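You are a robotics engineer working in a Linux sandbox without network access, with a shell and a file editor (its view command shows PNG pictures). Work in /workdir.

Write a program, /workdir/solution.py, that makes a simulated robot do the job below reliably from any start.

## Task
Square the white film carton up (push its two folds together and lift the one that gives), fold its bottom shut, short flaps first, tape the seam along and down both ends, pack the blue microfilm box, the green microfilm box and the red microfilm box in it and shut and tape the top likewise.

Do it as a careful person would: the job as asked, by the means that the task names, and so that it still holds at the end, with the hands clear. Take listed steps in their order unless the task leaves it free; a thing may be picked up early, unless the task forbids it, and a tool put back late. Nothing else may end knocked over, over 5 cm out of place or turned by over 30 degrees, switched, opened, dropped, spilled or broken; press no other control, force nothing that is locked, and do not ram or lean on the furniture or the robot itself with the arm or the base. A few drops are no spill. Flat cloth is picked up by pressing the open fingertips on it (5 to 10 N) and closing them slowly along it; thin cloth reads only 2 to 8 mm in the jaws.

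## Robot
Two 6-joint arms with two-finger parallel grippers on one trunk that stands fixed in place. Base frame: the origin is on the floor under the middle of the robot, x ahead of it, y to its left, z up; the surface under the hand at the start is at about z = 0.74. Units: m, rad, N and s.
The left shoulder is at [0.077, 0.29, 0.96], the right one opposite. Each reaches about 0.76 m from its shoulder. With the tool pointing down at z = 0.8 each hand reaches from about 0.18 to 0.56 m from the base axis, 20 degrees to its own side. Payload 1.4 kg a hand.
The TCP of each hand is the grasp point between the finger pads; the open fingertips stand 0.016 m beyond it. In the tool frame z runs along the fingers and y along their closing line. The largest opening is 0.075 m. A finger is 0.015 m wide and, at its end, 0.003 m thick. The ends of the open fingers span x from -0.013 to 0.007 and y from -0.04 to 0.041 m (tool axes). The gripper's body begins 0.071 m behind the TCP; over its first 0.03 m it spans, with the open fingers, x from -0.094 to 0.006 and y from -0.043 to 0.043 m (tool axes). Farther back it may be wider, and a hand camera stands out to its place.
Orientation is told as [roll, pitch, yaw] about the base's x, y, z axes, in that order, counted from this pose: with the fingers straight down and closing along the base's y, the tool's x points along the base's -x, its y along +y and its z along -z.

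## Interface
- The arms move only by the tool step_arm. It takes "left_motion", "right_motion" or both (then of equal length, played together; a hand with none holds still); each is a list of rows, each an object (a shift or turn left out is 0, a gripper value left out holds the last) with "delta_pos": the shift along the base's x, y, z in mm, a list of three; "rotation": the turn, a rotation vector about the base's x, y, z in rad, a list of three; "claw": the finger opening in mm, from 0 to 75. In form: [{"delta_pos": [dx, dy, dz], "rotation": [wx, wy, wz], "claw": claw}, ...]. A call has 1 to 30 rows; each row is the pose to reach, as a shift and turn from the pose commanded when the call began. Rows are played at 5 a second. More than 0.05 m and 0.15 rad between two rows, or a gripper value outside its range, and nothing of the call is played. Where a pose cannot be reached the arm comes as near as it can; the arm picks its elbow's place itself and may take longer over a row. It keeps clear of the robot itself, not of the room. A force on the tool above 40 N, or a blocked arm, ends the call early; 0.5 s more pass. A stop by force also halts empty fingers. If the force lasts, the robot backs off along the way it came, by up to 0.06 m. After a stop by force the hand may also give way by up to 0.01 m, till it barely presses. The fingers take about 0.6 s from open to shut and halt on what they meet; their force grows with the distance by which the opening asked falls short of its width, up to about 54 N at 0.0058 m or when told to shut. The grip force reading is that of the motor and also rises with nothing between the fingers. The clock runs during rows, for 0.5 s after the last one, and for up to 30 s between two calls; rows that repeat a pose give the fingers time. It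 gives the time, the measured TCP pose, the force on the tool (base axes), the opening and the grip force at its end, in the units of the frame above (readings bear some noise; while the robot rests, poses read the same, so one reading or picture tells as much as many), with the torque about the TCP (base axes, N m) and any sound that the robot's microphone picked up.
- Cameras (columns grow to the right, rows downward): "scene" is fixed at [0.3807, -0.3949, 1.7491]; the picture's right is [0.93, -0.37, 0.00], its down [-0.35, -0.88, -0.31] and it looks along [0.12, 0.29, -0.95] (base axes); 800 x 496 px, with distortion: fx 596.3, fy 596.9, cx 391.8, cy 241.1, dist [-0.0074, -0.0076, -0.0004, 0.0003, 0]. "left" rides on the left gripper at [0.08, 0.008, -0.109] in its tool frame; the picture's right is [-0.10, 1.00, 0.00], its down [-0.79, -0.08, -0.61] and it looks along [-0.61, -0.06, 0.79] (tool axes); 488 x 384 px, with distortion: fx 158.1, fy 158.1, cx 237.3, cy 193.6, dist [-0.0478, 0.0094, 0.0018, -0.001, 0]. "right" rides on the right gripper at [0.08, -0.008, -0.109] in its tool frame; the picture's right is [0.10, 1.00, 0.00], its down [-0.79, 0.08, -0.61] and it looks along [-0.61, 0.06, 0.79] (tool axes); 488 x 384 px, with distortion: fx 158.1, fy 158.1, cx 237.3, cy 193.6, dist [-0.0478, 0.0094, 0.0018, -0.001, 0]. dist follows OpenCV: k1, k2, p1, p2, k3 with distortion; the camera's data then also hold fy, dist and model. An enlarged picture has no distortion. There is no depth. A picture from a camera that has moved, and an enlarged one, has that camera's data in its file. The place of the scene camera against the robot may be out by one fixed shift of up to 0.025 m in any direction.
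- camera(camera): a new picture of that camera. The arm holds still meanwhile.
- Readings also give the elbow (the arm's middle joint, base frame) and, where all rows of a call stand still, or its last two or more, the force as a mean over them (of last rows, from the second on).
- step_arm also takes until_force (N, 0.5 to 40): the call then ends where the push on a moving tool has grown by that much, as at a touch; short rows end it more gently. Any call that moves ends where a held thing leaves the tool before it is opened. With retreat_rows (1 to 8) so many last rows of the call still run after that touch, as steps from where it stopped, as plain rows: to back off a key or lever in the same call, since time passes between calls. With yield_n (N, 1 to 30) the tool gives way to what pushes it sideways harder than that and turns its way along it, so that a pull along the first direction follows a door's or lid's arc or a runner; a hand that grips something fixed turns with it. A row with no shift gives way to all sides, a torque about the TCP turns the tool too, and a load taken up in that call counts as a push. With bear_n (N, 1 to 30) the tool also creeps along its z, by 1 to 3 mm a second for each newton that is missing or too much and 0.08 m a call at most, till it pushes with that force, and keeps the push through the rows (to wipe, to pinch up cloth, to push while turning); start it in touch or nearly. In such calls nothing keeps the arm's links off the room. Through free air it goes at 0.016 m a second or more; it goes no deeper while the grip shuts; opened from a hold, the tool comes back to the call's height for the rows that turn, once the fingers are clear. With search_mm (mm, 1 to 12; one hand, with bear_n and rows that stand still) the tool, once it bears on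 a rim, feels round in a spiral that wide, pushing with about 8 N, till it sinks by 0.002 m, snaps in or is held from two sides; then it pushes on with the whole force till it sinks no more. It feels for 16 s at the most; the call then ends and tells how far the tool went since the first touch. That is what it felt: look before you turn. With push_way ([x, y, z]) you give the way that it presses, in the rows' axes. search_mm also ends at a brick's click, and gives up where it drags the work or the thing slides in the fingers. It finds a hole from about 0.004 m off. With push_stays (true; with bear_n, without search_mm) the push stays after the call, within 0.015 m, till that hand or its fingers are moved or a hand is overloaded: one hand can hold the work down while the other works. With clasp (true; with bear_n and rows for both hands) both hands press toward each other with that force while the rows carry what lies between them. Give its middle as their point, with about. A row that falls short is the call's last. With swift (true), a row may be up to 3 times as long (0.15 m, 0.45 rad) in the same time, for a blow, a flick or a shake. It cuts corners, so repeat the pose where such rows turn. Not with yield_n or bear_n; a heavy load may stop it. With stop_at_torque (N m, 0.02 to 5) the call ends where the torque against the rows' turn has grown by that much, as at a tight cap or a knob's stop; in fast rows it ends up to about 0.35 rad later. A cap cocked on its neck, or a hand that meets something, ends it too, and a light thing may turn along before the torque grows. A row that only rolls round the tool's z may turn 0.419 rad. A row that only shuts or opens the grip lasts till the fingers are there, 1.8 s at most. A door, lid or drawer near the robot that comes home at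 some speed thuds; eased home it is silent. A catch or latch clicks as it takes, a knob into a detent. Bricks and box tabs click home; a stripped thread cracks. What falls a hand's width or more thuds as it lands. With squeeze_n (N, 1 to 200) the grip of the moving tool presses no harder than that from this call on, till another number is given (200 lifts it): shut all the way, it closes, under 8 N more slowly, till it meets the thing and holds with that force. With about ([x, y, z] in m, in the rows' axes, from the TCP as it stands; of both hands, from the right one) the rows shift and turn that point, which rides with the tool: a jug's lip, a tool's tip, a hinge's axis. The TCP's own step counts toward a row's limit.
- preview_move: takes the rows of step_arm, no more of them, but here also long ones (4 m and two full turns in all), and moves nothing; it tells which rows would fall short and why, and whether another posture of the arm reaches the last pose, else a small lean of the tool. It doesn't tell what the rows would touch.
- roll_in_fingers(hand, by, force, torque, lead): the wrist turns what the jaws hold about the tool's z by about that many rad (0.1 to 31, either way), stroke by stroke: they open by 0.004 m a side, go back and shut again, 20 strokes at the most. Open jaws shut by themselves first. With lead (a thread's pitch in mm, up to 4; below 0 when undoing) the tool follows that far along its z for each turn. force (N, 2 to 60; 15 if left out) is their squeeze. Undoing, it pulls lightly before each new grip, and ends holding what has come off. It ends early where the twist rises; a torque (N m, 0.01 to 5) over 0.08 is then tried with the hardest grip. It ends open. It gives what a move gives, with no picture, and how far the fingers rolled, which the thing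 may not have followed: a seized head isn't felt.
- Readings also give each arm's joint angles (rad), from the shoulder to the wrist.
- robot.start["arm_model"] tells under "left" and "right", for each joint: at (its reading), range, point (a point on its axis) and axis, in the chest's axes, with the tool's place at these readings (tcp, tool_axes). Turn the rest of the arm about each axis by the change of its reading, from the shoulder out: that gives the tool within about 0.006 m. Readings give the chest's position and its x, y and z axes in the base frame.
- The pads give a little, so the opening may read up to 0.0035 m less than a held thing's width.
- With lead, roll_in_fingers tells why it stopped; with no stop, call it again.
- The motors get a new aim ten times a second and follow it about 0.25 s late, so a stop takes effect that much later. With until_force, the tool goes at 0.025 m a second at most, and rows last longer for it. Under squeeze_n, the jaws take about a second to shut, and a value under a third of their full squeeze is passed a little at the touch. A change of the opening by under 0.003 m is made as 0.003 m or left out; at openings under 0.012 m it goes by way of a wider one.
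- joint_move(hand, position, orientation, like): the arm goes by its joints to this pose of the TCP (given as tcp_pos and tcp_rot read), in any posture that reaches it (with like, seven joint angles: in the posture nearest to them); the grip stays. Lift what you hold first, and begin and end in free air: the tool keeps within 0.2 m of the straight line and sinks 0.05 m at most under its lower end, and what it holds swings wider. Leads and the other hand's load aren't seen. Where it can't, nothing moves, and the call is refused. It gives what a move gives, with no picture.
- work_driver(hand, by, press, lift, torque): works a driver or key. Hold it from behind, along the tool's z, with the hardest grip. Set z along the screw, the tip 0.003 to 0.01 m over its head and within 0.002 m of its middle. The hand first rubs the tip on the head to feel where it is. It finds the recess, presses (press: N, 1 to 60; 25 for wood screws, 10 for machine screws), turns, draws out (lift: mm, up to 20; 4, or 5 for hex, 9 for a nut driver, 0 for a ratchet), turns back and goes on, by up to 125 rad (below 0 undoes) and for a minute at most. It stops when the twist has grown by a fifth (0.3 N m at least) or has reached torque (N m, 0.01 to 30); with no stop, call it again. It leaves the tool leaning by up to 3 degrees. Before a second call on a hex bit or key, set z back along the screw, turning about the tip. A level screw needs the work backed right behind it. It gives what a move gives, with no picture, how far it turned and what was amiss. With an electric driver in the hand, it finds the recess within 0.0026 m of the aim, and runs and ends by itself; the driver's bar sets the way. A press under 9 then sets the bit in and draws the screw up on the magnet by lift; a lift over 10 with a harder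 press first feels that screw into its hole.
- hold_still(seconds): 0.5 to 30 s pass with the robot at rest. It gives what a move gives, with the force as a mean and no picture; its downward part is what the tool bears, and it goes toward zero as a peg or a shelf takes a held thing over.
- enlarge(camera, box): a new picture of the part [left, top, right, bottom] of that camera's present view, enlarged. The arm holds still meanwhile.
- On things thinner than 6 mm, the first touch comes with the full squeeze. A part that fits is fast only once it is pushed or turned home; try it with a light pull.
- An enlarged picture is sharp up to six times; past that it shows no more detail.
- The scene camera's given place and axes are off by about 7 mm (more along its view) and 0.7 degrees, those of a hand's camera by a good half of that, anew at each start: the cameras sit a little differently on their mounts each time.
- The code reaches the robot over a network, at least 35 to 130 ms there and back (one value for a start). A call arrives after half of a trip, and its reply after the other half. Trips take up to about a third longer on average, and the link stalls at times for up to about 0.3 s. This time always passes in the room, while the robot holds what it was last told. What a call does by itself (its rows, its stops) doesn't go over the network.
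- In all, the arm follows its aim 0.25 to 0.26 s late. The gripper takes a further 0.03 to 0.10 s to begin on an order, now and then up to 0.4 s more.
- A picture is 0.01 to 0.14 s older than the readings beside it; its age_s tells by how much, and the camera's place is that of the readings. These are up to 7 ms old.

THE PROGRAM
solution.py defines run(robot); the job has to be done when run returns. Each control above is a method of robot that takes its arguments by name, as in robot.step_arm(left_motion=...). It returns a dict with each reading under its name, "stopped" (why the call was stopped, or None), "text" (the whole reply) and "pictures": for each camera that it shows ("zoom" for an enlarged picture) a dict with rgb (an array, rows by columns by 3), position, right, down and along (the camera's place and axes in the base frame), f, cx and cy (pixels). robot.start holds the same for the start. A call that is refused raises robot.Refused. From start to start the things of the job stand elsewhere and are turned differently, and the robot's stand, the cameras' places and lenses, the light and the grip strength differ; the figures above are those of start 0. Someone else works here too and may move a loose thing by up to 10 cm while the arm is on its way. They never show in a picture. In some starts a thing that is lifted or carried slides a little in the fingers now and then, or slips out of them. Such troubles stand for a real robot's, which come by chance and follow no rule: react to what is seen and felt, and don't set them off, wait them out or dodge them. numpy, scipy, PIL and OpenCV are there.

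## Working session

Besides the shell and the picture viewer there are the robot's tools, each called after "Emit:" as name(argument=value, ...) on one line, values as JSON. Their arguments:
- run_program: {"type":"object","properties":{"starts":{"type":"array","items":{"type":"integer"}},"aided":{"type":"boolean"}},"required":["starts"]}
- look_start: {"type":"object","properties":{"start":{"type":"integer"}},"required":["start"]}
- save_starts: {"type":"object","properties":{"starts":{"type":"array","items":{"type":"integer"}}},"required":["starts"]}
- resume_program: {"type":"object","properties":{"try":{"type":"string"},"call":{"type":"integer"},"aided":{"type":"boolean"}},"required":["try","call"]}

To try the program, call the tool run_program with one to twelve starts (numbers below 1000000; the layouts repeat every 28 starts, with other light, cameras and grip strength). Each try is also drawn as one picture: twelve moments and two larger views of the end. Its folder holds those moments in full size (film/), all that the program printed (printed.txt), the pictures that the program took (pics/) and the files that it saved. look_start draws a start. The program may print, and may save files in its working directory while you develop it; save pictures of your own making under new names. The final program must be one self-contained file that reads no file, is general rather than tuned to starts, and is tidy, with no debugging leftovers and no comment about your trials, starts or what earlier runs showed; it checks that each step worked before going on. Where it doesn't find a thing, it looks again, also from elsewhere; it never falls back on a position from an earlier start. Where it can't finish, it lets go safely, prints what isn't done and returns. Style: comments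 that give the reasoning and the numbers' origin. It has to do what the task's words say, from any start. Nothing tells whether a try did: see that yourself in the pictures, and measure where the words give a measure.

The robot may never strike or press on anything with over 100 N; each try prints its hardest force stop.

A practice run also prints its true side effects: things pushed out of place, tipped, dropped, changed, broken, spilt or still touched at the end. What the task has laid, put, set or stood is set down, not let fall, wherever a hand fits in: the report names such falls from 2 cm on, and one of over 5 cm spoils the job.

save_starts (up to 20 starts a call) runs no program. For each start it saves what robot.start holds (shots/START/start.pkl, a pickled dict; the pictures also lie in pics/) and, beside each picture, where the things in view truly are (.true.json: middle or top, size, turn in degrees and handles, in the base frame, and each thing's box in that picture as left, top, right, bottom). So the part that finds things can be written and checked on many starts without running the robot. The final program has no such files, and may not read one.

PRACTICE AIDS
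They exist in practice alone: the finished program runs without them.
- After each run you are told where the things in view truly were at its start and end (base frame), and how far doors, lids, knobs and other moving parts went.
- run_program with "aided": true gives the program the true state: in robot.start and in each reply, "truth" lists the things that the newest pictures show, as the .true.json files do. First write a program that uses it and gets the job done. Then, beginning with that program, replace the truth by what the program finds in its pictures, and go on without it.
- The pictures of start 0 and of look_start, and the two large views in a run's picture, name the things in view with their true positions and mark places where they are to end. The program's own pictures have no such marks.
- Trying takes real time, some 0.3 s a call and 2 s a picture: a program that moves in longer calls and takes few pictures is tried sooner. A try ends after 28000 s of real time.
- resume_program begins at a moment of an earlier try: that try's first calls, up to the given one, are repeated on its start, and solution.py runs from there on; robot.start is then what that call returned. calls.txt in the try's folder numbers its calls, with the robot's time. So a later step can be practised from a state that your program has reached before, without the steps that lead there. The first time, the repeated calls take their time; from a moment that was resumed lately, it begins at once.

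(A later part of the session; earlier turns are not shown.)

```bash
cd /workdir && cat p/35_view.py
```

```text
# ---------------------------------------------------------------- pictures

CORNERS = np.array([(x, y, z) for x in (-1, 1) for y in (-1, 1) for z in (-1, 1)], float)


def block(T, half):
    return app(T, CORNERS * half)


def drum(middle, radius, half):
    return np.array([middle + radius * rot(EZ, a)[:, 0] + z * EZ
                     for a in np.arange(20) * np.pi / 10 for z in (-half, half)])


def placed(parts):
    return lambda T: [app(T, part) for part in parts]


def grown(mask, pixels):
    """A mask made larger by so many pixels, or smaller if below zero."""
    disc = cv2.getStructuringElement(cv2.MORPH_ELLIPSE, (2 * abs(pixels) + 1,) * 2)
    return (cv2.dilate if pixels > 0 else cv2.erode)(mask.astype(np.uint8), disc) > 0


def patches(mask, least):
    """The pixels of each connected patch of at least that many, the largest first."""
    _, labels, stats, _ = cv2.connectedComponentsWithStats(mask.astype(np.uint8))
    area = stats[1:, cv2.CC_STAT_AREA]
    return [np.argwhere(labels == i + 1)[:, ::-1] for i in np.argsort(-area) if area[i] >= least]


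class View:
    """A picture freed of its distortion and sorted into colours.

    Colours are told by two log ratios, blue to red and green to both, which shade does not change. They
    are counted from the table's, which takes out the camera's cast. On that scale card and labels lie at
    (-0.45, 0), the boxes at (0.6, 0), (-0.2, 0.5) and (-1.6, -0.5), and tape at (-1.65, 0.1); the limits
    below lie about halfway between."""

    def __init__(self, picture, fix, bare):
        """bare(view) gives pixels that should mostly show the bare table."""
        self.K = np.array([[picture["f"], 0, picture["cx"]], [0, picture.get("fy", picture["f"]), picture["cy"]],
                           [0, 0, 1]])
        self.T = fix @ pose(picture["position"], axes(picture["along"], picture["right"]))
        rgb = cv2.undistort(picture["rgb"], self.K, np.array(picture.get("dist", np.zeros(5)), float))
        rgb = cv2.GaussianBlur(rgb.astype(np.float32), (0, 0), 0.7)
        self.light = rgb.max(2)
        self.shape = self.light.shape
        self.x, self.y, _ = self.on_level(np.dstack(np.indices(self.shape)[::-1]), TABLE).transpose(2, 0, 1)
        red, green, blue = np.log(rgb + 6).transpose(2, 0, 1)
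        values = np.dstack([blue - red, green - (red + blue) / 2, self.light])
        sample = values[bare(self) & (self.light > 50)]
        if len(sample) < 300:
            raise Failed("the table is not in view")
        sample = sample[np.abs(sample[:, 0] - np.percentile(sample[:, 0], 75)) < 0.2]      # the bluer part
        u, v, light = (values - np.median(sample, 0) * [1, 1, 0]).transpose(2, 0, 1)
        light /= np.median(sample[:, 2])
        lit, plain = light > 0.22, np.abs(v) < 0.14
        self.blueness = u
        self.colour = {"table": lit & plain & (u > -0.23) & (u < 0.3),
                       "white": (light > 0.42) & plain & (u < -0.23) & (u > -0.9),
                       "blue": lit & plain & (u > 0.36),
                       "green": lit & (v > 0.24) & (u > -0.8),
                       "red": lit & (v < -0.22) & (u < -0.7),
                       "orange": lit & (v > -0.2) & (u < -1.0)}
        # The floor is as pale as card and the furniture as brown as tape, so only the table's outline counts.
        near = (self.x > 0.1) & (self.x < 1.2) & (np.abs(self.y) < 1.1)
        found = patches(grown(self.colour["table"] & near, -2), 100)
        if not found:
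            raise Failed("the table is not in view")
        self.outline = cv2.convexHull(np.vstack([p for p in found if len(p) > len(found[0]) / 30]))[:, 0]
        self.open = self.fill(self.outline)

    def fill(self, pixels):
        return cv2.fillConvexPoly(np.zeros(self.shape, np.uint8), cv2.convexHull(pixels), 1) > 0

    def px(self, points):
        c = (np.asarray(points, float) - self.T[:3, 3]) @ self.T[:3, :3]
        return c[..., :2] / np.maximum(c[..., 2:], 0.01) * self.K[[0, 1], [0, 1]] + self.K[:2, 2]

    def on_level(self, pixels, z):
        """Where the rays through these pixels come down to the height z."""
        flat = (np.asarray(pixels, float) - self.K[:2, 2]) / self.K[[0, 1], [0, 1]]
        rays = flat @ self.T[:3, :2].T + self.T[:3, 2]
        return self.T[:3, 3] + rays * (z - self.T[2, 3]) / np.minimum(rays[..., 2:], -1e-3)

    def cover(self, parts):
        """The pixels that these convex parts fill."""
        mask = np.zeros(self.shape, np.uint8)
        for part in parts:
            corners = np.rint(16 * np.clip(self.px(part), -2000, 2000)).astype(np.int32)
            cv2.fillConvexPoly(mask, cv2.convexHull(corners), 1, shift=4)
        return mask.view(bool)

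    def cover_balls(self, balls, extra):
        mask = np.zeros(self.shape, np.uint8)
        depth = (balls[:, :3] - self.T[:3, 3]) @ self.T[:3, 2]
        for (u, v), radius, d in zip(self.px(balls[:, :3]), balls[:, 3], depth):
            if d > 0.05:
                cv2.circle(mask, (int(u), int(v)), int((radius + extra) * self.K[0, 0] / d), 1, -1)
        return mask.view(bool)

    def votes(self, wanted, hidden=False, doubtful=False):
        """+1 where a pixel speaks for a thing of the wanted colours, -1 where the table shows, else 0."""
        plus = np.any([self.colour[name] for name in wanted], axis=0) & self.open & np.logical_not(doubtful)
        return (plus.astype(np.float32) - self.colour["table"]) * np.logical_not(hidden)

    def total(self, votes, parts):
        corners = [np.clip(self.px(part), -2000, 2000) for part in parts]
        every = np.vstack(corners)
        low = np.maximum(every.min(0), 0).astype(int)
        high = np.maximum(every.max(0) + 2, 0).astype(int)
        votes = votes[low[1]:high[1], low[0]:high[0]]
        if not votes.size:
            return 0.0
        mask = np.zeros(votes.shape, np.uint8)
        for c in corners:
            cv2.fillConvexPoly(mask, cv2.convexHull(np.rint(16 * (c - low)).astype(np.int32)), 1, shift=4)
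        return cv2.mean(votes, mask)[0] * cv2.countNonZero(mask)

    def area(self, part):
        return cv2.contourArea(cv2.convexHull(self.px(part).astype(np.float32))) + 1

    def match(self, votes, parts):
        """Shares of the parts' outline where the picture bears it out, and where it speaks against it."""
        inside = self.cover(parts)
        width = max(2, int(math.sqrt(inside.sum()) / 30))
        rim, ring = grown(inside, -width) & ~grown(inside, -2 * width), grown(inside, 2 * width) & ~grown(inside, width)
        if rim.sum() < 20 or ring.sum() < 20:
            return 0.0, 1.0
        return (min((votes[rim] > 0).mean(), (votes[ring] < 0).mean()),
                (votes[rim] < 0).mean() + (votes[ring] > 0).mean())


def climb(score, start, steps, rounds=5):
    """The best score near start and where it is, in steps that are halved from round to round. Each step
    from start costs a few pixels' worth, so that what the picture can't tell stays as it was."""
    start, steps = np.array(start, float), np.array(steps, float)
    best, value = start, score(start)
    moves = [s * e for e in np.diag(steps) for s in (-1, 1)]
    moves += [a + b for a in moves[:2] for b in moves[2:4]]
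    for halving in range(rounds):
        better = True
        while better:
            better = False
            for move in moves:
                trial = best + move / 2 ** halving
                result = score(trial) - 3 * np.linalg.norm((trial - start) / steps)
                if result > value:
                    best, value, better = trial, result, True
    return value, best


def xy_yaw(T):
    return np.array([T[0, 3], T[1, 3], yaw_of(T)])


def fit_pose(view, terms, guesses, rounds=5):
    """The pose on a level, starting from each of the guesses, at which the parts of all terms (pairs of
    votes and a function giving the parts for a pose) gather the most votes."""
    z = guesses[0][2, 3]

    def score(p):
        T = flat_pose(*p, z)
        return sum(view.total(votes, parts(T)) for votes, parts in terms)

    rough = max((climb(score, xy_yaw(T), (0.016, 0.016, 0.16), 2) for T in guesses), key=lambda r: r[0])[1]
    return flat_pose(*climb(score, rough, (0.008, 0.008, 0.08), rounds)[1], z)


def find_tips(view, empty, T):
    """The pixel at which the shut fingertips of a tool, read to be at T, truly show; None if unsure.
    Fingers are what is no longer blue over the table, or far darker than any shadow over card."""
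    wedge = app(T, [(x, s * half, z) for z, slant, half in ((0.016, -0.0035, 0.002), (0, -0.019, 0.004))
                    for x in (slant, 0.007) for s in (-1, 1)])
    tip = view.px(app(T, TIP))
    along = unit(tip - view.px(T[:3, 3]))
    mm = view.K[0, 0] / np.linalg.norm(app(T, TIP) - view.T[:3, 3]) / 1000

    def end(pixels):
        reach = pixels @ along
        middle = pixels[reach > reach.max() - 5 * mm].mean(0)
        return middle + along * (reach.max() - middle @ along)

    blue, card = grown(empty.colour["table"], -1), empty.colour["white"] & empty.open
    fingers = blue & (view.blueness < empty.blueness - 0.12) | card & (view.light < 0.62 * empty.light)
    # The camera may be out by 25 + 7 mm, and by 0.7 degrees at a metre.
    near = cv2.circle(np.zeros(view.shape, np.uint8), tip.astype(int), int(75 * mm), 1, -1) > 0
    found = patches(grown(grown(fingers & near, 1), -1), 150 * mm * mm)
    if not found:
        return None
    point = end(found[0])
    ahead = cv2.circle(np.zeros(view.shape, np.uint8), point.astype(int), int(8 * mm), 1, -1) > 0
    if (near & (blue | card))[ahead].mean() < 0.9:
        return None
    return tip + point - end(np.argwhere(view.cover([wedge]))[:, ::-1]) + 0.5 * along


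def camera_fix(view, points, pixels):
    """The shift and turn of a camera that best explains these sightings. The spreads are the maker's for
    the camera (15 mm, 0.7 degrees) and 3 mm for where the fingertips truly are."""
    eye = view.T[:3, 3]

    def fix(p):
        R = cv2.Rodrigues(p[3:])[0]
        return pose(eye + p[:3] - R @ eye, R)

    def misfit(p):
        scale = np.linalg.norm(points - eye, axis=1, keepdims=True) / view.K[0, 0]
        errors = (view.px(app(inv(fix(p)), points)) - pixels) * scale
        return np.r_[errors.ravel() / 0.003, p[:3] / 0.015, p[3:] / rad(0.5)]

    return fix(least_squares(misfit, np.zeros(6), x_scale=0.01, loss="soft_l1", f_scale=2.0).x)
```

```bash
cd /workdir && cat p/40_eyes.py p/50_carry.py
```

```text
# ---------------------------------------------------------------- finding things

LABEL = block(pose(EZ * BOX[2]), (0.042, 0.0135, 0))
GUN_PARTS = [drum(ROLL, ROLL_R, 0.024), block(*HANDLE)]
LEAFLET = {"sheet": (pose([-0.02, 0, 0.1325], rot(EY, rad(30))), (0.002, 0.21, 0.153)),
           "foot": (pose([0, 0, 0.001]), (0.0965, 0.21, 0.001))}
WORK_AREA = np.array([(x, y, TABLE + 0.03) for x in np.linspace(0.25, 0.65, 5) for y in np.linspace(-0.5, 0.35, 8)])
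LEAFLET_PARTS = [block(*plate) for plate in LEAFLET.values()]


def carton_parts(carton):
    return [block(*plate) for plate in carton.plates().values()]


def turned(x, y, z, count, period):
    return [flat_pose(x, y, period * k / count, z) for k in range(count)]


def spot_box(view, colour, level=TABLE):
    """The pose of the upright box of this colour, or None. It has a white label on its top and on each
    large face. Glare can take the colour out of the top, so the labels count most."""
    def labels(T):
        facing = np.sign(np.dot(view.T[:3, 3] - T[:3, 3], T[:3, 1]))
        return [app(T, LABEL), block(T @ pose([0, facing * BOX[1], 0.008]), (0.041, 0, 0.026))]

    own, white = view.colour[colour], view.colour["white"]
    _, numbers, stats, _ = cv2.connectedComponentsWithStats(white.astype(np.uint8), connectivity=4)
    best, found = 0.25, None
    for patch in patches(grown(grown(own, 4), -4), 40)[:3]:
        spots = [view.on_level(patch.mean(0), level + height)[:2] for height in (BOX[2], 2 * BOX[2])]
        if not (0.1 < spots[0][0] < 0.9 and -0.3 < spots[0][1] < 0.8):      # farther right lies the red gun
            continue
        # A label is white amid the colour, or a small patch of white beside it; carton and floor are large.
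        guesses = [T for spot in spots for T in turned(*spot, level + BOX[2], 6, np.pi)]
        hull, size = view.fill(patch), view.area(block(guesses[0], BOX))
        label = white & (hull | (stats[numbers, cv2.CC_STAT_AREA] < size) & grown(hull, int(size ** 0.5 / 2)))
        body = (1.5 * own - 0.5 * view.colour["table"] - 0.3 * white).astype(np.float32)
        T = fit_pose(view, [(body, placed([block(np.eye(4), BOX)])),
                            (np.where(label, 1.5, -1.0).astype(np.float32) - body, labels)], guesses, 4)
        top, whole = view.cover([app(T, LABEL)]), view.cover([block(T, BOX)])
        if top.sum() > 50 and grown(whole, 3)[patch[:, 1], patch[:, 0]].mean() > 0.7:
            quality = white[top].mean() - white[grown(top, 3) & ~grown(top, 1)].mean()
            quality *= min(1.0, own[whole].mean() / 0.15)
            if quality > best:
                best, found = quality, T
    return found


def spot_gun(view):
    """The pose of the tape gun lying on its side, by its orange roll and red handle, or None."""
    votes = view.votes(["orange", "red"])
    best, found = 0.3, None
    for patch in patches(grown((votes > 0) & view.colour["orange"], 2), 300)[:3]:
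        hub = view.on_level(cv2.convexHull(patch)[:, 0], TABLE + 0.04).mean(0)
        guesses = [T @ pose(-ROLL) for T in turned(*hub[:2], TABLE + GUN_HALF[2], 16, 2 * np.pi)]
        T = fit_pose(view, [(votes, placed(GUN_PARTS[:1])), (2 * votes, placed(GUN_PARTS[1:]))], guesses, 4)
        quality = min(view.total(votes, [part]) / view.area(part) for part in (app(T, p) for p in GUN_PARTS))
        if quality > best:
            best, found = quality, T
    return found


def spot(view, name, near=None):
    """The pose of a loose thing, or None. A box is the same turned round, so it is told as near to `near`."""
    if name == "gun":
        return spot_gun(view)
    T = spot_box(view, name)
    if T is not None and near is not None and np.dot(T[:3, 0], near[:3, 0]) < 0:
        return T @ flat_pose(0, 0, np.pi)
    return T


def sight_gaps(eye, points, balls):
    """By how much the line of sight from each point to the eye passes the nearest ball."""
    way = (eye - points) / np.linalg.norm(eye - points, axis=1, keepdims=True)
    d = balls[None, :, :3] - points[:, None]
    along = np.maximum((d * way[:, None]).sum(2, keepdims=True), 0)
    return (np.linalg.norm(d - along * way[:, None], axis=2) - balls[:, 3]).min(1)


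class Eyes(Hands):
    """Where the things are, and the looking that keeps this up to date."""

    def __init__(self, robot):
        super().__init__(robot)
        self.eye = np.array(robot.start["pictures"]["scene"]["position"])
        self.fix = np.eye(4)               # from the scene camera's given pose to its true one
        self.front = self.left_edge = 0.38     # till measured: what the table covers in any case
        self.carton = self.leaflet = None
        self.loose = {}                    # poses of the gun and of the boxes, by colour, while on the table

    def things(self):
        """Everything known to be on the table, as boxes."""
        things = {"%s %d" % (name, i): (T @ at, half) for name, T in self.loose.items()
                  for i, (at, half) in enumerate(KINDS[name].blocks)}
        if self.leaflet is not None:
            things.update({"leaflet " + name: (self.leaflet @ T, half) for name, (T, half) in LEAFLET.items()})
        if self.carton is not None:
            things.update({"carton " + name: plate for name, plate in self.carton.plates().items()})
        return things

    def obstacles(self):
        fixed = {"table": (pose([0.7, 0, TABLE - 0.05]), (0.54, 1, 0.05)),
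                 "stand": (pose([0, 0, TABLE - 0.05]), (0.2, 0.7, 0.05)),
                 "trunk": (pose([-0.1, 0, 1.0]), (0.1, 0.1, 0.8))}
        if self.carton is None:            # nothing is located yet: keep above the boxes' height and near
            fixed["unknown"] = (pose([0.7, 0, TABLE]), (0.54, 1, 2 * BOX[2] + 0.005))
            fixed["beyond"] = (pose([0.85, 0, TABLE]), (0.25, 1, 0.3))
        return {**fixed, **self.things()}

    def arm_balls(self):
        return np.vstack([self.arm[h].balls(self.joints(h), self.shape(h)) for h in HANDS])

    def view(self, camera="scene"):
        picture = self.robot.camera(camera=camera)["pictures"][camera]
        return View(picture, self.fix if camera == "scene" else np.eye(4), self.bare)

    def bare(self, view):
        on_table = (view.x > self.front + 0.02) & (view.x < 0.85) & (view.y < self.left_edge - 0.02) & (view.y > -0.7)
        return on_table & ~view.cover([block(*box) for box in self.things().values()])

    def carton_votes(self, view):
        """Votes for card, leaving out the arms and the other things. The arms' white covers are wider than
        the balls that stand for them, so white near an arm doesn't count."""
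        others = view.cover([block(*box) for name, box in self.things().items() if not name.startswith("carton")])
        arms = self.arm_balls()
        return view.votes(["white", "orange"], grown(others, 3) | view.cover_balls(arms, 0.008),
                          view.cover_balls(arms[arms[:, 3] >= 0.04], 0.04) | view.cover_balls(arms, 0.018))

    def step_aside(self, points=WORK_AREA, hands=HANDS):
        """Swing each of these arms to where it hides the fewest of the points from the scene camera."""
        for hand in hands:
            def hiding(q):
                return (sight_gaps(self.eye, points, self.arm[hand].balls(q, self.shape(hand))) < 0.025).mean()

            places = [pose(self.arm[hand].point[0] * [1, 1, 0], rot(EZ, SIDE[hand] * rad(heading)))
                      @ pose([0.22, 0, 1.02], DOWN) for heading in (45, 70, 100)]
            shares = [hiding(self.arm[hand].ik(T)) for T in places]
            if hiding(self.joints(hand)) > min(shares) + 0.05:
                self.travel(hand, places[int(np.argmin(shares))])

    def calibrate(self):
        """Correct the scene camera's pose by showing it the fingertips over the places of the work."""
        self.step_aside()
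        empty = self.view()
        plain = cv2.blur((empty.colour["table"] | empty.colour["white"] & empty.open).astype(np.float32), (51, 51))
        body = gripper_balls(0.0)
        points, pixels = [], []
        for hand, across in (("left", (0.28, 0.12, -0.04)), ("right", (-0.06, -0.2, -0.34))):
            for y in across:
                # Of the places about there, take one with a plain background, and turn the tips into view.
                places = np.array([(x, y + dy, 0.88) for x in (0.44, 0.4, 0.36) for dy in (0, -0.04, 0.04)])
                u, v = np.clip(empty.px(places), 0, np.array(empty.shape[::-1]) - 1).astype(int).T
                place = places[np.argmax(np.minimum(plain[v, u], 0.97))]
                poses = [tip_pose(place, axes(rot(EZ, rad(heading)) @ rot(EY, rad(45)) @ EX, EZ) @ rot(EZ, rad(roll)))
                         for heading in range(-90, 91, 30) for roll in (0, -90, 90)]
                poses = [T for T in poses if self.clearance(hand, [T], body, self.room(), 0.1) > 0.015]
                if not poses:
                    continue
                self.travel(hand, max(poses, key=lambda T: sight_gaps(self.eye, place[None], self.arm[hand].balls(
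                    self.arm[hand].ik(T), body[body[:, 2] < -0.05]))[0]), 0.0)
                self.wait(0.5)
                pixel = find_tips(self.view(), empty, self.at(hand))
                if pixel is not None:
                    points.append(app(self.at(hand), TIP))
                    pixels.append(pixel)
            self.step_aside(hands=[hand])
        if len(points) < 2:
            raise Failed("the scene camera does not show the fingertips")
        self.fix = camera_fix(empty, np.array(points), np.array(pixels))

    def read_table(self, view):
        """The table's edges, the flat carton and the leaflet: the near and the far one of two pale patches."""
        outline = view.on_level(view.outline, TABLE)
        self.front, self.left_edge = min(outline[:, 0].min(), 0.38), max(outline[:, 1].max(), 0.38)
        votes = self.carton_votes(view)
        pale = [view.on_level(patch, TABLE)[:, :2] for patch in patches(grown(grown(votes > 0, 2), -7), 2500)]
        pale.sort(key=lambda patch: patch[:, 0].mean())
        if not pale:
            raise Failed("the carton is not in view")
        if len(pale) > 1:
            far = np.vstack(pale[1:])
            guesses = [flat_pose(far[:, 0].min() + 0.1, np.median(far[:, 1]) + dy, 0, TABLE) for dy in (-0.08, 0, 0.08)]
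            near = view.cover([np.c_[pale[0], np.full(len(pale[0]), TABLE)]])
            self.leaflet = fit_pose(view, [(votes * ~grown(near, 10), placed(LEAFLET_PARTS))], guesses)
        # Flat, the carton reaches from its lower long wall to the right, so its middle lies WIDE to that side.
        middle, (width, height), angle = cv2.minAreaRect(pale[0].astype(np.float32))
        yaw = wrap(rad(angle + 90 * (width > height)), np.pi)
        self.carton = Carton(flat_pose(*middle, yaw, TABLE) @ pose(EY * WIDE), square=FLAT)

    def fit_carton(self, view, shapes, wide=False):
        """Of these cartons, the one that fits the picture best when shifted and turned on the table."""
        votes = self.carton_votes(view)
        fitted = []
        for carton in shapes:
            parts = carton_parts(replace(carton, place=np.eye(4)))
            guesses = [carton.place @ flat_pose(0, 0, turn) for turn in ((0, -0.3, 0.3) if wide else (0,))]
            fitted.append(replace(carton, place=fit_pose(view, [(votes, placed(parts))], guesses)))
        best = max(fitted, key=lambda carton: view.total(votes, carton_parts(carton)))
        return best, view.match(votes, carton_parts(best))

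    def find_carton(self, *shapes, hands=HANDS):
        """Take a clear look at the carton, which has its known shape or one of those given."""
        shapes = shapes or [self.carton]
        for points in (np.vstack(carton_parts(shapes[0])), WORK_AREA):
            self.step_aside(points, hands)
            view = self.view()
            carton, (borne_out, gainsaid) = self.fit_carton(view, shapes, True)
            log("    carton", xy_yaw(carton.place), carton.square, carton.standing, round(borne_out, 2), round(gainsaid, 2))  #D
            if borne_out > 0.3 and gainsaid < 0.25:
                self.carton = carton
                return view
        raise Failed("the carton is not seen as it should be")

    def check_carton(self):
        """With the hands about to touch it, make sure that nobody has moved the carton meanwhile."""
        view = self.view()
        votes, fitted = self.carton_votes(view), self.fit_carton(view, [self.carton])[0]
        gain = view.total(votes, carton_parts(fitted)) - view.total(votes, carton_parts(self.carton))
        shift, turn = apart(fitted.place, self.carton.place)
        log("    check", round(shift, 3), round(turn, 3), round(gain))  #D
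        if (shift > 0.012 or turn > rad(4)) and gain > 200:      # pixels; a tenth of the outline, 6 px wide
            raise Failed("the carton has moved")

    def find(self, name):
        """Look for a loose thing: a box with the scene camera first, then from above with a hand's. The
        gun lies where the scene picture ends."""
        hand = KINDS[name].hand
        self.loose.pop(name, None)
        for place in KINDS[name].lookouts:
            if place is None:
                self.step_aside()
            else:
                R = rot(EZ, SIDE[hand] * rad(20)) @ rot(EY, -rad(15)) @ axes(-EZ, -SIDE[hand] * EY)
                self.travel(hand, pose(place, R), JAWS_OPEN)
            T = spot(self.view(hand if place else "scene"), name)
            if T is not None:
                self.loose[name] = T
                return
        raise Failed("the %s is not to be seen" % KINDS[name].title)

    def check_boxes(self, view):
        """Follow boxes that have been moved: those where the table now shows in their place."""
        for colour in COLOURS:
            if colour in self.loose:
                inside = grown(view.cover([block(self.loose[colour], BOX)]), -3)
                if (view.colour["table"] & inside).sum() > 0.3 * inside.sum():
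                    self.find(colour)


# ---------------------------------------------------------------- taking and setting down

HOVER = 0.065                              # from here the hand's camera shows the whole thing between the fingers
# Grips in the order of preference. Far things are only reached with a leaning or tilted hand.
GUN_GRIPS = [gun_grip(-1, x, lean) for lean in (0, 15, 30, 45) for x in (-0.07, -0.1)]
TAPING_GRIP = gun_grip(1, -0.05)           # near the roll, so that the roller's lever on the wrist is short
# For packing, the hand is straight and set toward the camera's side, which must pass outside the near flap.
PACKING_GRIPS = [box_grip(flip, 0.018 * flip) for flip in (1, -1)]
BOX_GRIPS = [box_grip(flip, x, lean, tilt, 0.02) for tilt in (0, 10, -10, 20, -20, 30, -30, 40, -40)
             for lean in (0, 20, -20, 40, -40, 60, -60) for x in (0, -0.022, 0.022) for flip in (1, -1)]


class Carrier(Eyes):
    """Takes loose things and sets them down."""

    def __init__(self, robot):
        super().__init__(robot)
        self.held = {}                     # hand: name, grip and where the thing was taken from

    def fits(self, name, T, grip, room, least=0.012):
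        """Whether the open hand can come down to this grip on the thing at T, and lift it."""
        poses = [T @ grip, backed(T @ grip, HOVER), raised(T @ grip, 0.03)]
        return self.clearance(KINDS[name].hand, poses, gripper_balls(JAWS_OPEN), room, 0.08) > least

    def take(self, name, choose):
        """Grip a thing as choose(pose) says and lift it a little. The hand's camera has the last word on
        where it is, as it may have been moved while the arm was on its way."""
        kind = KINDS[name]
        hand = kind.hand
        for _ in range(6):
            if name not in self.loose:
                self.find(name)
            before = self.loose[name]
            grip = choose(before)
            self.travel(hand, backed(before @ grip, HOVER), JAWS_OPEN, margin=0.02)
            seen = spot(self.view(hand), name, before)
            log("    take", name, xy_yaw(before), seen is not None and xy_yaw(seen))  #D
            if seen is None:
                del self.loose[name]
                continue
            self.loose[name] = seen
            shift, turn = apart(before, seen)
            if shift > 0.035 or turn > rad(20):
                continue
            T = self.loose[name] = between(before, seen, 0.9 if name == "gun" else 0.6)
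            self.move(hand, [backed(T @ grip, HOVER - 0.015), T @ grip], step=0.012, turn=0.06, rest=1)
            self.jaws(hand, 0.0, squeeze_n=kind.squeeze)
            self.wait(0.5)
            log("    width", self.width(hand))  #D
            if not -0.006 < self.width(hand) - kind.width < 0.016:
                self.jaws(hand, JAWS_OPEN)
                self.move(hand, backed(T @ grip, HOVER), step=0.02)
                continue
            self.held[hand] = name, grip, self.loose.pop(name)
            self.carry(hand, grip, kind.balls, kind.weight, kind.middle)
            self.move(hand, self.pushing(hand, raised(T @ grip, 0.03)), step=0.01, rest=2)
            self.check_grip(hand)
            return
        raise Failed("the %s could not be gripped" % kind.title)

    def check_grip(self, hand):
        kind = KINDS[self.held[hand][0]]
        if self.width(hand) < kind.width - 0.008:
            raise Failed("the %s has slipped out of the fingers" % kind.title)

    def set_down(self, hand, T):
        """Stand what the hand holds at T. It aims 3 mm low, so that the thing rests before the jaws open."""
        name, grip, _ = self.held[hand]
        self.travel(hand, raised(T @ grip, 0.03), margin=0.02, step=0.03)
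        self.check_grip(hand)
        self.move(hand, self.pushing(hand, raised(T @ grip, -0.003)), step=0.008, rest=2)
        self.release(hand)
        self.move(hand, T @ grip, JAWS_OPEN, rest=3)
        self.loose[name] = T
        self.move(hand, backed(T @ grip, HOVER), step=0.02)

    def release(self, hand):
        del self.held[hand]
        self.carry(hand)

    def shift(self, name, grips, places, then=lambda: None):
        """Move a thing to the first of these places to which one of the grips can bring it."""
        chosen = []

        def choose(T):
            room = self.room([name])
            chosen[:] = self.plan_shift(name, T, grips, places, room) or self.plan_shift(name, T, grips, places, room, 0.003)
            if not chosen:
                raise Failed("no grip reaches the " + KINDS[name].title)
            return chosen[0]

        self.take(name, choose)
        then()
        self.set_down(KINDS[name].hand, chosen[1])

    def plan_shift(self, name, T, grips, places, room, least=0.012):
        for grip in grips:
            if self.fits(name, T, grip, room, least):
                for place in places:
                    if self.fits(name, place, grip, room, least):
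                        return grip, place
        return ()

    def free_at(self, name, T, room, gap):
        balls = KINDS[name].balls
        return room.gaps(np.c_[app(T, balls[:, :3]), balls[:, 3]]).min() > gap
```

```bash
cd /workdir && cat d/run.py d/spy.py mk.py lg.sh tr.py ov.py ed.py dev.py
```

```text
def truth_line(robot):
    T = robot.truth; o = ''
    if 'carton' in T:
        t = T['carton']; o += 'C %s yaw %s tilt %s' % (t['centre'], t['yaw'], t['tilt'])
        o += ''.join(' %s=%.0f' % (n.split()[1][:2] + n.split()[2][0], t['now']) for n, t in sorted(T.items()) if 'now' in t and abs(t['now']) > 2.5 and n not in ('carton back wall', 'carton right wall'))
    for n, t in T.items():
        if 'box' in n or 'gun' in n: o += ' | %s %s %.0f%s' % (n[0] if 'box' in n else 'G', t['centre'], t['yaw'], ' TILT %s' % t['tilt'] if t['tilt'] else '')
    return o
def run(robot):
    first = 0
    if RESUME:
        rec = pickle.loads(zlib.decompress(base64.b64decode(RESUME))); first = rec['step']
        robot.start = {**rec['start'], **robot.start, 'pictures': rec['start']['pictures']}
    robot = Spy(robot); job = Job(robot); robot.job = job
    start = {k: v for k, v in robot.start.items() if k not in ('pictures', 'text', 'truth')}
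    start['pictures'] = {'scene': {'position': robot.start['pictures']['scene']['position']}}
    if RESUME: restore(job, rec['snapshot'])
    f = open('steps.pkl', 'wb')
    for k, (name, step) in enumerate(job.steps()):
        if k < first or k > OPT.get('until', 99): continue
        pickle.dump(dict(step=k, name=name, t=robot.t, snapshot=job.snapshot(), start=start), f); f.flush()
        robot.tag = name; log('== %d %s t=%.0f cpu=%.0f' % (k, name, robot.t, _time.process_time()))
        try:
            ok = job.attempt(name, step) if OPT.get('retry') else (step(), True)[1]
        except Exception:
            log(traceback.format_exc()); ok = False; builtins.print('FAIL', k, name, traceback.format_exc().splitlines()[-1])
        log('   ', truth_line(robot))
        if not ok:
            for c in ('scene', 'left', 'right'): robot.camera(camera=c)
            break
    else:
        k = OPT.get('until', 98) + 1
        pickle.dump(dict(step=k, name='next', t=robot.t, snapshot=job.snapshot(), start=start), f); f.flush()
        builtins.print('ok t=%.0f' % robot.t)


# ================================================================ development harness (not part of the final file)
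import builtins, pickle, base64, zlib, traceback, time as _time
np.set_printoptions(precision=3, suppress=True, linewidth=220)
_log = open('log.txt', 'w')
def log(*a): builtins.print(*a, file=_log, flush=True)
class Spy:
    def __init__(s, robot):
        s.r = robot; s.Refused = robot.Refused; s.start = robot.start; s.truth = {}; s.tag = ''; s.f = open('calls.pkl', 'wb'); s.job = None; s.t = robot.start['time_s']
        s.note('start', {}, robot.start)
    def note(s, name, kw, r):
        s.t = r.get('time_s', s.t)
        for t in r.get('truth', []): s.truth[t['name'].replace('white film ', '')] = t
        q = {k: v for k, v in r.items() if k not in ('pictures', 'text')}
        q['pictures'] = {c: {k: v for k, v in p.items() if k != 'rgb'} for c, p in r.get('pictures', {}).items()}
        b = s.job.snapshot() if s.job is not None and name in ('camera', 'enlarge') else None
        pickle.dump(dict(name=name, kw={k: v for k, v in kw.items() if 'motion' not in k}, reply=q, tag=s.tag, belief=b), s.f); s.f.flush()
        for l in r.get('text', '').split('\n'):
            if 'heard' in l: log('      %.1f' % s.t, l[:100])
        if r.get('stopped'): log('      %.1f STOP' % s.t, r['stopped'][:150])
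    def dev_gun(s, G, top):
        t = s.truth.get('red tape gun')
        if t: log('    gun true-believed', app(inv(top), t['centre']) - app(inv(top), G[:3, 3]), t)
    def __getattr__(s, name):
        def f(**kw):
            r = getattr(s.r, name)(**kw); s.note(name, kw, r); return r
        return f
def snapshot(job):
    def plain(v): return ('Carton', vars(v).copy()) if isinstance(v, Carton) else v
    return pickle.dumps({k: plain(v) for k, v in vars(job).items() if k not in ('robot', 'arm', 'reply') and not k.startswith('_')})
def restore(job, blob):
    for k, v in pickle.loads(blob).items(): setattr(job, k, Carton(**v[1]) if isinstance(v, tuple) and len(v) == 2 and isinstance(v[0], str) and v[0] == 'Carton' else v)
Hands.snapshot = snapshot
# usage: mk.py [final] [files...]   dev build unless 'final'; RES="run step" resumes
import sys,glob,os,pickle,base64,zlib,py_compile
a=sys.argv[1:]; os.chdir('/workdir')
src=''.join(open(f).read() for f in sorted(glob.glob('p/*.py')))
if a[:1]==['final']:
    src=''.join(l for l in src.splitlines(True) if not l.rstrip().endswith('#D'))
else:
    src+=open('d/spy.py').read()
    res=None
    if os.environ.get('RES'):
        r,k=os.environ['RES'].split(); d=glob.glob('runs/%s*'%r)[0]
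        f=open(d+'/steps.pkl','rb'); S=[]
        try:
            while 1: S.append(pickle.load(f))
        except EOFError: pass
        s=[s for s in S if s['step']==int(k)][0]
        calls=[l.split() for l in open(d+'/calls.txt')]
        n=max(int(c[0]) for c in calls if c[0].isdigit() and float(c[1])<=s['t']+0.051 and c[3] in('step_arm','hold_still'))
        print('resume',os.path.basename(d),'call',n,s['name'],s['t']); res=base64.b64encode(zlib.compress(pickle.dumps(s)))
    src+='\nRESUME = %r\nOPT = %s\n'%(res,os.environ.get('OPT','{}'))
    src+=''.join(open(f).read() for f in a or ['d/run.py'])
open('solution.py','w').write(src); py_compile.compile('solution.py',doraise=True)
# usage: lg.sh [run-prefix] [from-pattern]
if [ -z "$1" ]; then p=$(ls -d /workdir/runs/* | tail -1 | cut -d_ -f1); else p=/workdir/runs/$1; fi
for d in $p*; do echo "##### $(basename $d)"; if [ -n "$2" ]; then sed -n "/$2/,\$p" $d/log.txt; else cat $d/log.txt; fi | grep -v '^  File\|^    [a-z]*\.[a-z_]*(\|\^\^\|~~\|Traceback\|^    raise\|^    ok = \|^$' | cut -c1-260; done
# tr.py run tag : calls of a step with tip positions and carton truth
exec(open('dev.py').read())
for c in calls(rundir(sys.argv[1])):
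    if sys.argv[2] in c['tag']:
        r=c['reply']; T={t['name'].replace('white film ',''):t for t in r['truth']}
        o='%.1f %s'%(r['time_s'],c['name'][:4])
        if c['name']!='camera': o+=' L%s R%s F %s %s'%(*[app(tool(r,h),TIP) for h in HANDS],r['left_ft_force'],r['right_ft_force'])
        else: o+=' '+' '.join('%s %s y%.0f t%.0f'%(n[7:] or 'C',t['centre'],t['yaw'],t['tilt']) for n,t in T.items() if n in('carton','carton left wall','carton right wall') and 'yaw' in t)+''.join(' %s=%.0f'%(n.split()[1][:2]+n.split()[2][0],t['now']) for n,t in T.items() if 'now' in t and abs(t['now'])>2.5)
        print(o)
# ov.py run tag [cols] [w] [idx...] : the pictures of a step; env O=1 draws the believed carton
exec(open('dev.py').read())
a=sys.argv[1:]; P=pics(a[0],a[1]); idx=[int(x) for x in a[4:]] or range(len(P))
print([(i,os.path.basename(c['file'])[:-4]) for i,c in enumerate(P)])
ims=[overlay(P[i]) if os.environ.get('O') else loadpic(P[i]['file'])['rgb'] for i in idx]
if os.environ.get('B'):
    l,t,r,b=map(int,os.environ['B'].split(',')); ims=[im[t:b,l:r] if im.shape[1]==800 else im for im in ims]
mont(ims,'a.jpg',int(a[2]) if a[2:] else 2,int(a[3]) if a[3:] else 700,[os.path.basename(P[i]['file'])[:-4] for i in idx])
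def sub(f,a,b):
    import glob
    f=glob.glob('/workdir/p/%s*'%f)[0] if len(f)==2 else f
    s=open(f).read(); assert a in s,(f,a); open(f,'w').write(s.replace(a,b))
def between(f,a,b,new):
    import glob
    f=glob.glob('/workdir/p/%s*'%f)[0] if len(f)==2 else f
    s=open(f).read(); i=s.index(a); j=s.index(b,i) if b else len(s); open(f,'w').write(s[:i]+new+s[j:])
import json,pickle,glob,os,sys,time,itertools
from PIL import Image
for f in sorted(glob.glob('/workdir/p/*.py')): exec(compile(open(f).read(),f,'exec'))
if os.path.exists('/workdir/v/a.jpg'): os.remove('/workdir/v/a.jpg')
np.set_printoptions(precision=3, suppress=True, linewidth=220)
def loadpic(path):
    path=path.replace('.png','')
    p=json.load(open(path+'.json')); p['rgb']=np.array(Image.open(path+'.png').convert('RGB')); return p
def start(s): return pickle.load(open(f'/workdir/shots/{s}/start.pkl','rb'))
def last(n=0): return sorted(glob.glob('/workdir/runs/*'),key=os.path.getmtime)[-1-n]
def mont(ims,out,cols=3,w=None,labels=None):
    ims=[np.array(Image.open(i).convert('RGB')) if isinstance(i,str) else i for i in ims]
    w=w or ims[0].shape[1]
    ims=[cv2.resize(i,(w,int(i.shape[0]*w/i.shape[1])),interpolation=cv2.INTER_AREA if w<i.shape[1] else cv2.INTER_CUBIC) for i in ims]
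    h=max(i.shape[0] for i in ims); R=(len(ims)+cols-1)//cols
    W=np.zeros((R*h,cols*w,3),np.uint8)
    for k,i in enumerate(ims):
        if i.ndim==2: i=np.dstack([i]*3)
        i=i.copy()
        if labels: cv2.putText(i,str(labels[k]),(3,14),0,0.5,(255,255,0),1)
        W[k//cols*h:k//cols*h+i.shape[0],k%cols*w:k%cols*w+w]=i
    Image.fromarray(W).save('/workdir/v/'+out,quality=90)
S6=start(6); A={h:Arm(S6,h) for h in HANDS}
def calls(d):
    """all logged calls of a run folder, pictures lazily attached as ['file']"""
    f=open(d+'/calls.pkl','rb'); L=[]
    try:
        while 1: L.append(pickle.load(f))
    except Exception: pass
    F=sorted([p for p in glob.glob(d+'/pics/*.png') if int(os.path.basename(p).split('_')[0])],key=lambda p:int(os.path.basename(p).split('_')[0]))
    C=[c for c in L if c['name'] in ('camera','enlarge')]
    for c,p in zip(C[::-1],F[::-1]): c['file']=p
    T={}; R={}
    for c in L:
        R={**R,**c['reply']}; c['reply']={**R,'truth':c['reply'].get('truth',[])}
        T=dict(T); T.update({t['name'].replace('white film ',''):t for t in c['reply'].get('truth',[])}); c['truth']=T
    return L
def tool(r,h): return pose(r[h+'_tcp_pos'],Rotation.from_euler('xyz',r[h+'_tcp_rot']).as_matrix()@DOWN)
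def undist(p): return cv2.undistort(p['rgb'],np.array([[p['f'],0,p['cx']],[0,p.get('fy',p['f']),p['cy']],[0,0,1]]),np.array(p.get('dist',np.zeros(5)),float))
def draw(im,v,parts,col=(255,255,0),k=1):
    for q in parts: cv2.polylines(im,[cv2.convexHull(np.int32(16*((np.clip(v.px(q),-2000,2000)+0.5)*k-0.5)))],True,col,1,cv2.LINE_AA,4)
    return im
PAL={'table':(60,110,160),'white':(255,255,255),'blue':(0,0,255),'green':(0,255,0),'red':(255,0,0),'orange':(255,160,0)}
def classes(v):
    im=np.zeros(v.shape+(3,),np.uint8)
    for n,c in PAL.items(): im[v.colour[n]]=c
    im[~v.open]//=2
    return im
def log(*a): print(*a)
def job_at(c,s=6):
    class R: pass
    r=R(); r.start=start(s); b=Job(r); b.reply=c['reply']
    for k,v in pickle.loads(c['belief']).items(): setattr(b,k,Carton(**v[1]) if isinstance(v,tuple) and len(v)==2 and isinstance(v[0],str) and v[0]=='Carton' else v)
    return b
def rundir(r): return sorted(glob.glob('/workdir/runs/%s*'%r))[0]
def pics(r,tag=''): return [c for c in calls(rundir(r)) if 'file' in c and tag in c['tag']]
def overlay(c):
    b=job_at(c); p=loadpic(c['file']); v=View(p,b.fix if 'scene' in c['file'] else np.eye(4),b.bare); im=undist(p)
    if b.carton is not None: draw(im,v,carton_parts(b.carton),(255,0,0))
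    return im
```

```bash
cd /workdir && python3 tr.py 053_start0 'standing it'; echo; python3 tr.py 053_start3 'standing it'; sh lg.sh 053 "== 4"; ls runs | tail -8
```

```text
240.3 step L[ 0.445 -0.137  1.052] R[ 0.436 -0.372  0.924] F [3.7, -3.7, 1.4] [-2.0, 1.5, -0.8]
243.2 step L[ 0.461 -0.003  0.835] R[ 0.436 -0.372  0.924] F [4.3, -1.9, -5.5] [-1.1, 0.5, -0.5]
246.5 step L[ 0.461 -0.002  0.834] R[ 0.421 -0.309  0.831] F [1.0, -0.8, -1.9] [-1.8, 4.8, 3.1]
246.5 came C [0.481, -0.156, 0.742] y-97 t0 lew=88 riw=88 baw=92
248.0 step L[ 0.459 -0.03   0.833] R[ 0.427 -0.284  0.831] F [-2.3, 6.8, 4.0] [1.3, -6.5, -2.4]
249.3 step L[ 0.458 -0.032  0.834] R[ 0.427 -0.282  0.831] F [1.8, 9.4, 1.5] [-1.2, -7.7, -0.6]
253.7 step L[ 0.486 -0.041  0.952] R[ 0.47  -0.284  0.954] F [0.8, 1.5, -2.8] [-3.1, 0.6, -0.3]
256.5 step L[ 0.386 -0.035  0.953] R[ 0.374 -0.282  0.956] F [2.9, 0.0, -2.1] [2.2, -2.6, -1.5]
258.0 hold L[ 0.386 -0.035  0.953] R[ 0.374 -0.282  0.956] F [2.9, 0.5, -2.7] [1.7, -2.8, -0.7]
261.2 step L[ 0.442 -0.039  0.925] R[ 0.43  -0.283  0.927] F [-2.2, 2.6, 2.0] [-2.3, 1.1, 1.9]
262.1 step L[ 0.448 -0.031  0.919] R[ 0.431 -0.292  0.92 ] F [-4.7, 1.9, 3.2] [-1.0, 4.5, 1.3]
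263.1 step L[ 0.45  -0.006  0.919] R[ 0.429 -0.316  0.919] F [1.0, -1.7, 0.1] [-3.2, 4.4, 1.7]
263.1 came C [0.358, -0.177, 0.869] y-105 t64 riw=97 lew=97 baw=83 frt=3
269.3 step L[0.217 0.454 1.003] R[ 0.429 -0.316  0.919] F [0.0, 1.4, -0.8] [-1.7, 2.9, 0.9]
273.0 step L[0.217 0.454 1.003] R[ 0.135 -0.509  1.003] F [1.1, 1.1, -0.3] [0.1, 2.2, -2.1]
273.0 came C [0.457, -0.2, 0.884] y-104 t90 riw=89

251.1 step L[ 0.522 -0.038  0.988] R[ 0.023 -0.519  1.002] F [-0.3, -0.5, 0.6] [-1.1, -0.9, 0.3]
255.0 step L[ 0.431 -0.012  0.833] R[ 0.023 -0.519  1.002] F [3.5, -0.2, -2.1] [-0.1, -1.5, 0.9]
259.8 step L[ 0.43  -0.012  0.832] R[ 0.422 -0.323  0.839] F [0.1, 0.0, 0.3] [-1.8, -1.3, 8.4]
259.8 came C [0.467, -0.16, 0.742] y-91 t0 riw=86 lew=86 baw=94
259.8 came C [0.467, -0.16, 0.742] y-91 t0 riw=86 lew=86 baw=94
259.8 came  riw=86 lew=86 baw=94
259.8 came  riw=86 lew=86 baw=94
##### 053_start0
== 4 squaring the carton t=170 cpu=7
    check 0.001 0.0 14
    levels 0.003762676245230733 0.002852526102779418
    carton [ 0.475 -0.162 -0.13 ] 90 False 0.92 0.0
    C [0.481, -0.156, 0.742] yaw -97.0 tilt 0 lew=88 | b [0.514, 0.35, 0.789] 87 | g [0.342, 0.346, 0.789] -94 | r [0.42, 0.345, 0.789] 87 | G [0.421, -0.596, 0.769] 49
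== 5 standing it bottom up t=232 cpu=8
    check 0.002 0.0 53
    gap 0.25275368153364636
    carton [ 0.422 -0.161 -0.28 ] 90 False 0.38 0.3
    carton [ 0.539 -0.225 -0.25 ] 90.0 True 0.61 0.02
    C [0.457, -0.2, 0.884] yaw -104.0 tilt 90 frt=3 lew=97 | b [0.514, 0.35, 0.789] 87 | g [0.342, 0.346, 0.789] -94 | r [0.42, 0.345, 0.789] 87 | G [0.421, -0.596, 0.769] 49
== 6 lining it up t=273 cpu=10
    ("lining it up", lambda: self.slide(self.standing_place())),
<run_path>.Failed: the carton is out of the left hand's reach
    C [0.457, -0.2, 0.884] yaw -104.0 tilt 90 frt=3 lew=97 | b [0.514, 0.35, 0.789] 87 | g [0.342, 0.346, 0.789] -94 | r [0.42, 0.345, 0.789] 87 | G [0.421, -0.596, 0.769] 49
##### 053_start3
== 4 squaring the carton t=176 cpu=7
    check 0.002 0.0 56
    levels 0.002094895326150247 0.004786962440459508
    carton [ 0.459 -0.166 -0.04 ] 90 False 0.74 0.02
    C [0.467, -0.16, 0.742] yaw -91.0 tilt 0 lew=86 | b [0.301, 0.35, 0.789] -90 | g [0.479, 0.352, 0.789] -90 | r [0.4, 0.348, 0.789] 90 | G [0.42, -0.592, 0.769] 52
== 5 standing it bottom up t=243 cpu=9
    check 0.01 0.08 475
    ("standing it bottom up", lambda: self.roll(self.standing_place(ROLL_YAW))),
<run_path>.Failed: the carton has moved
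    C [0.467, -0.16, 0.742] yaw -91.0 tilt 0 lew=86 | b [0.301, 0.35, 0.789] -90 | g [0.479, 0.352, 0.789] -90 | r [0.4, 0.348, 0.789] 90 | G [0.42, -0.592, 0.769] 52
051_start21
051_start23
051_start25
051_start3
052_start0
052_start3
053_start0
053_start3
```

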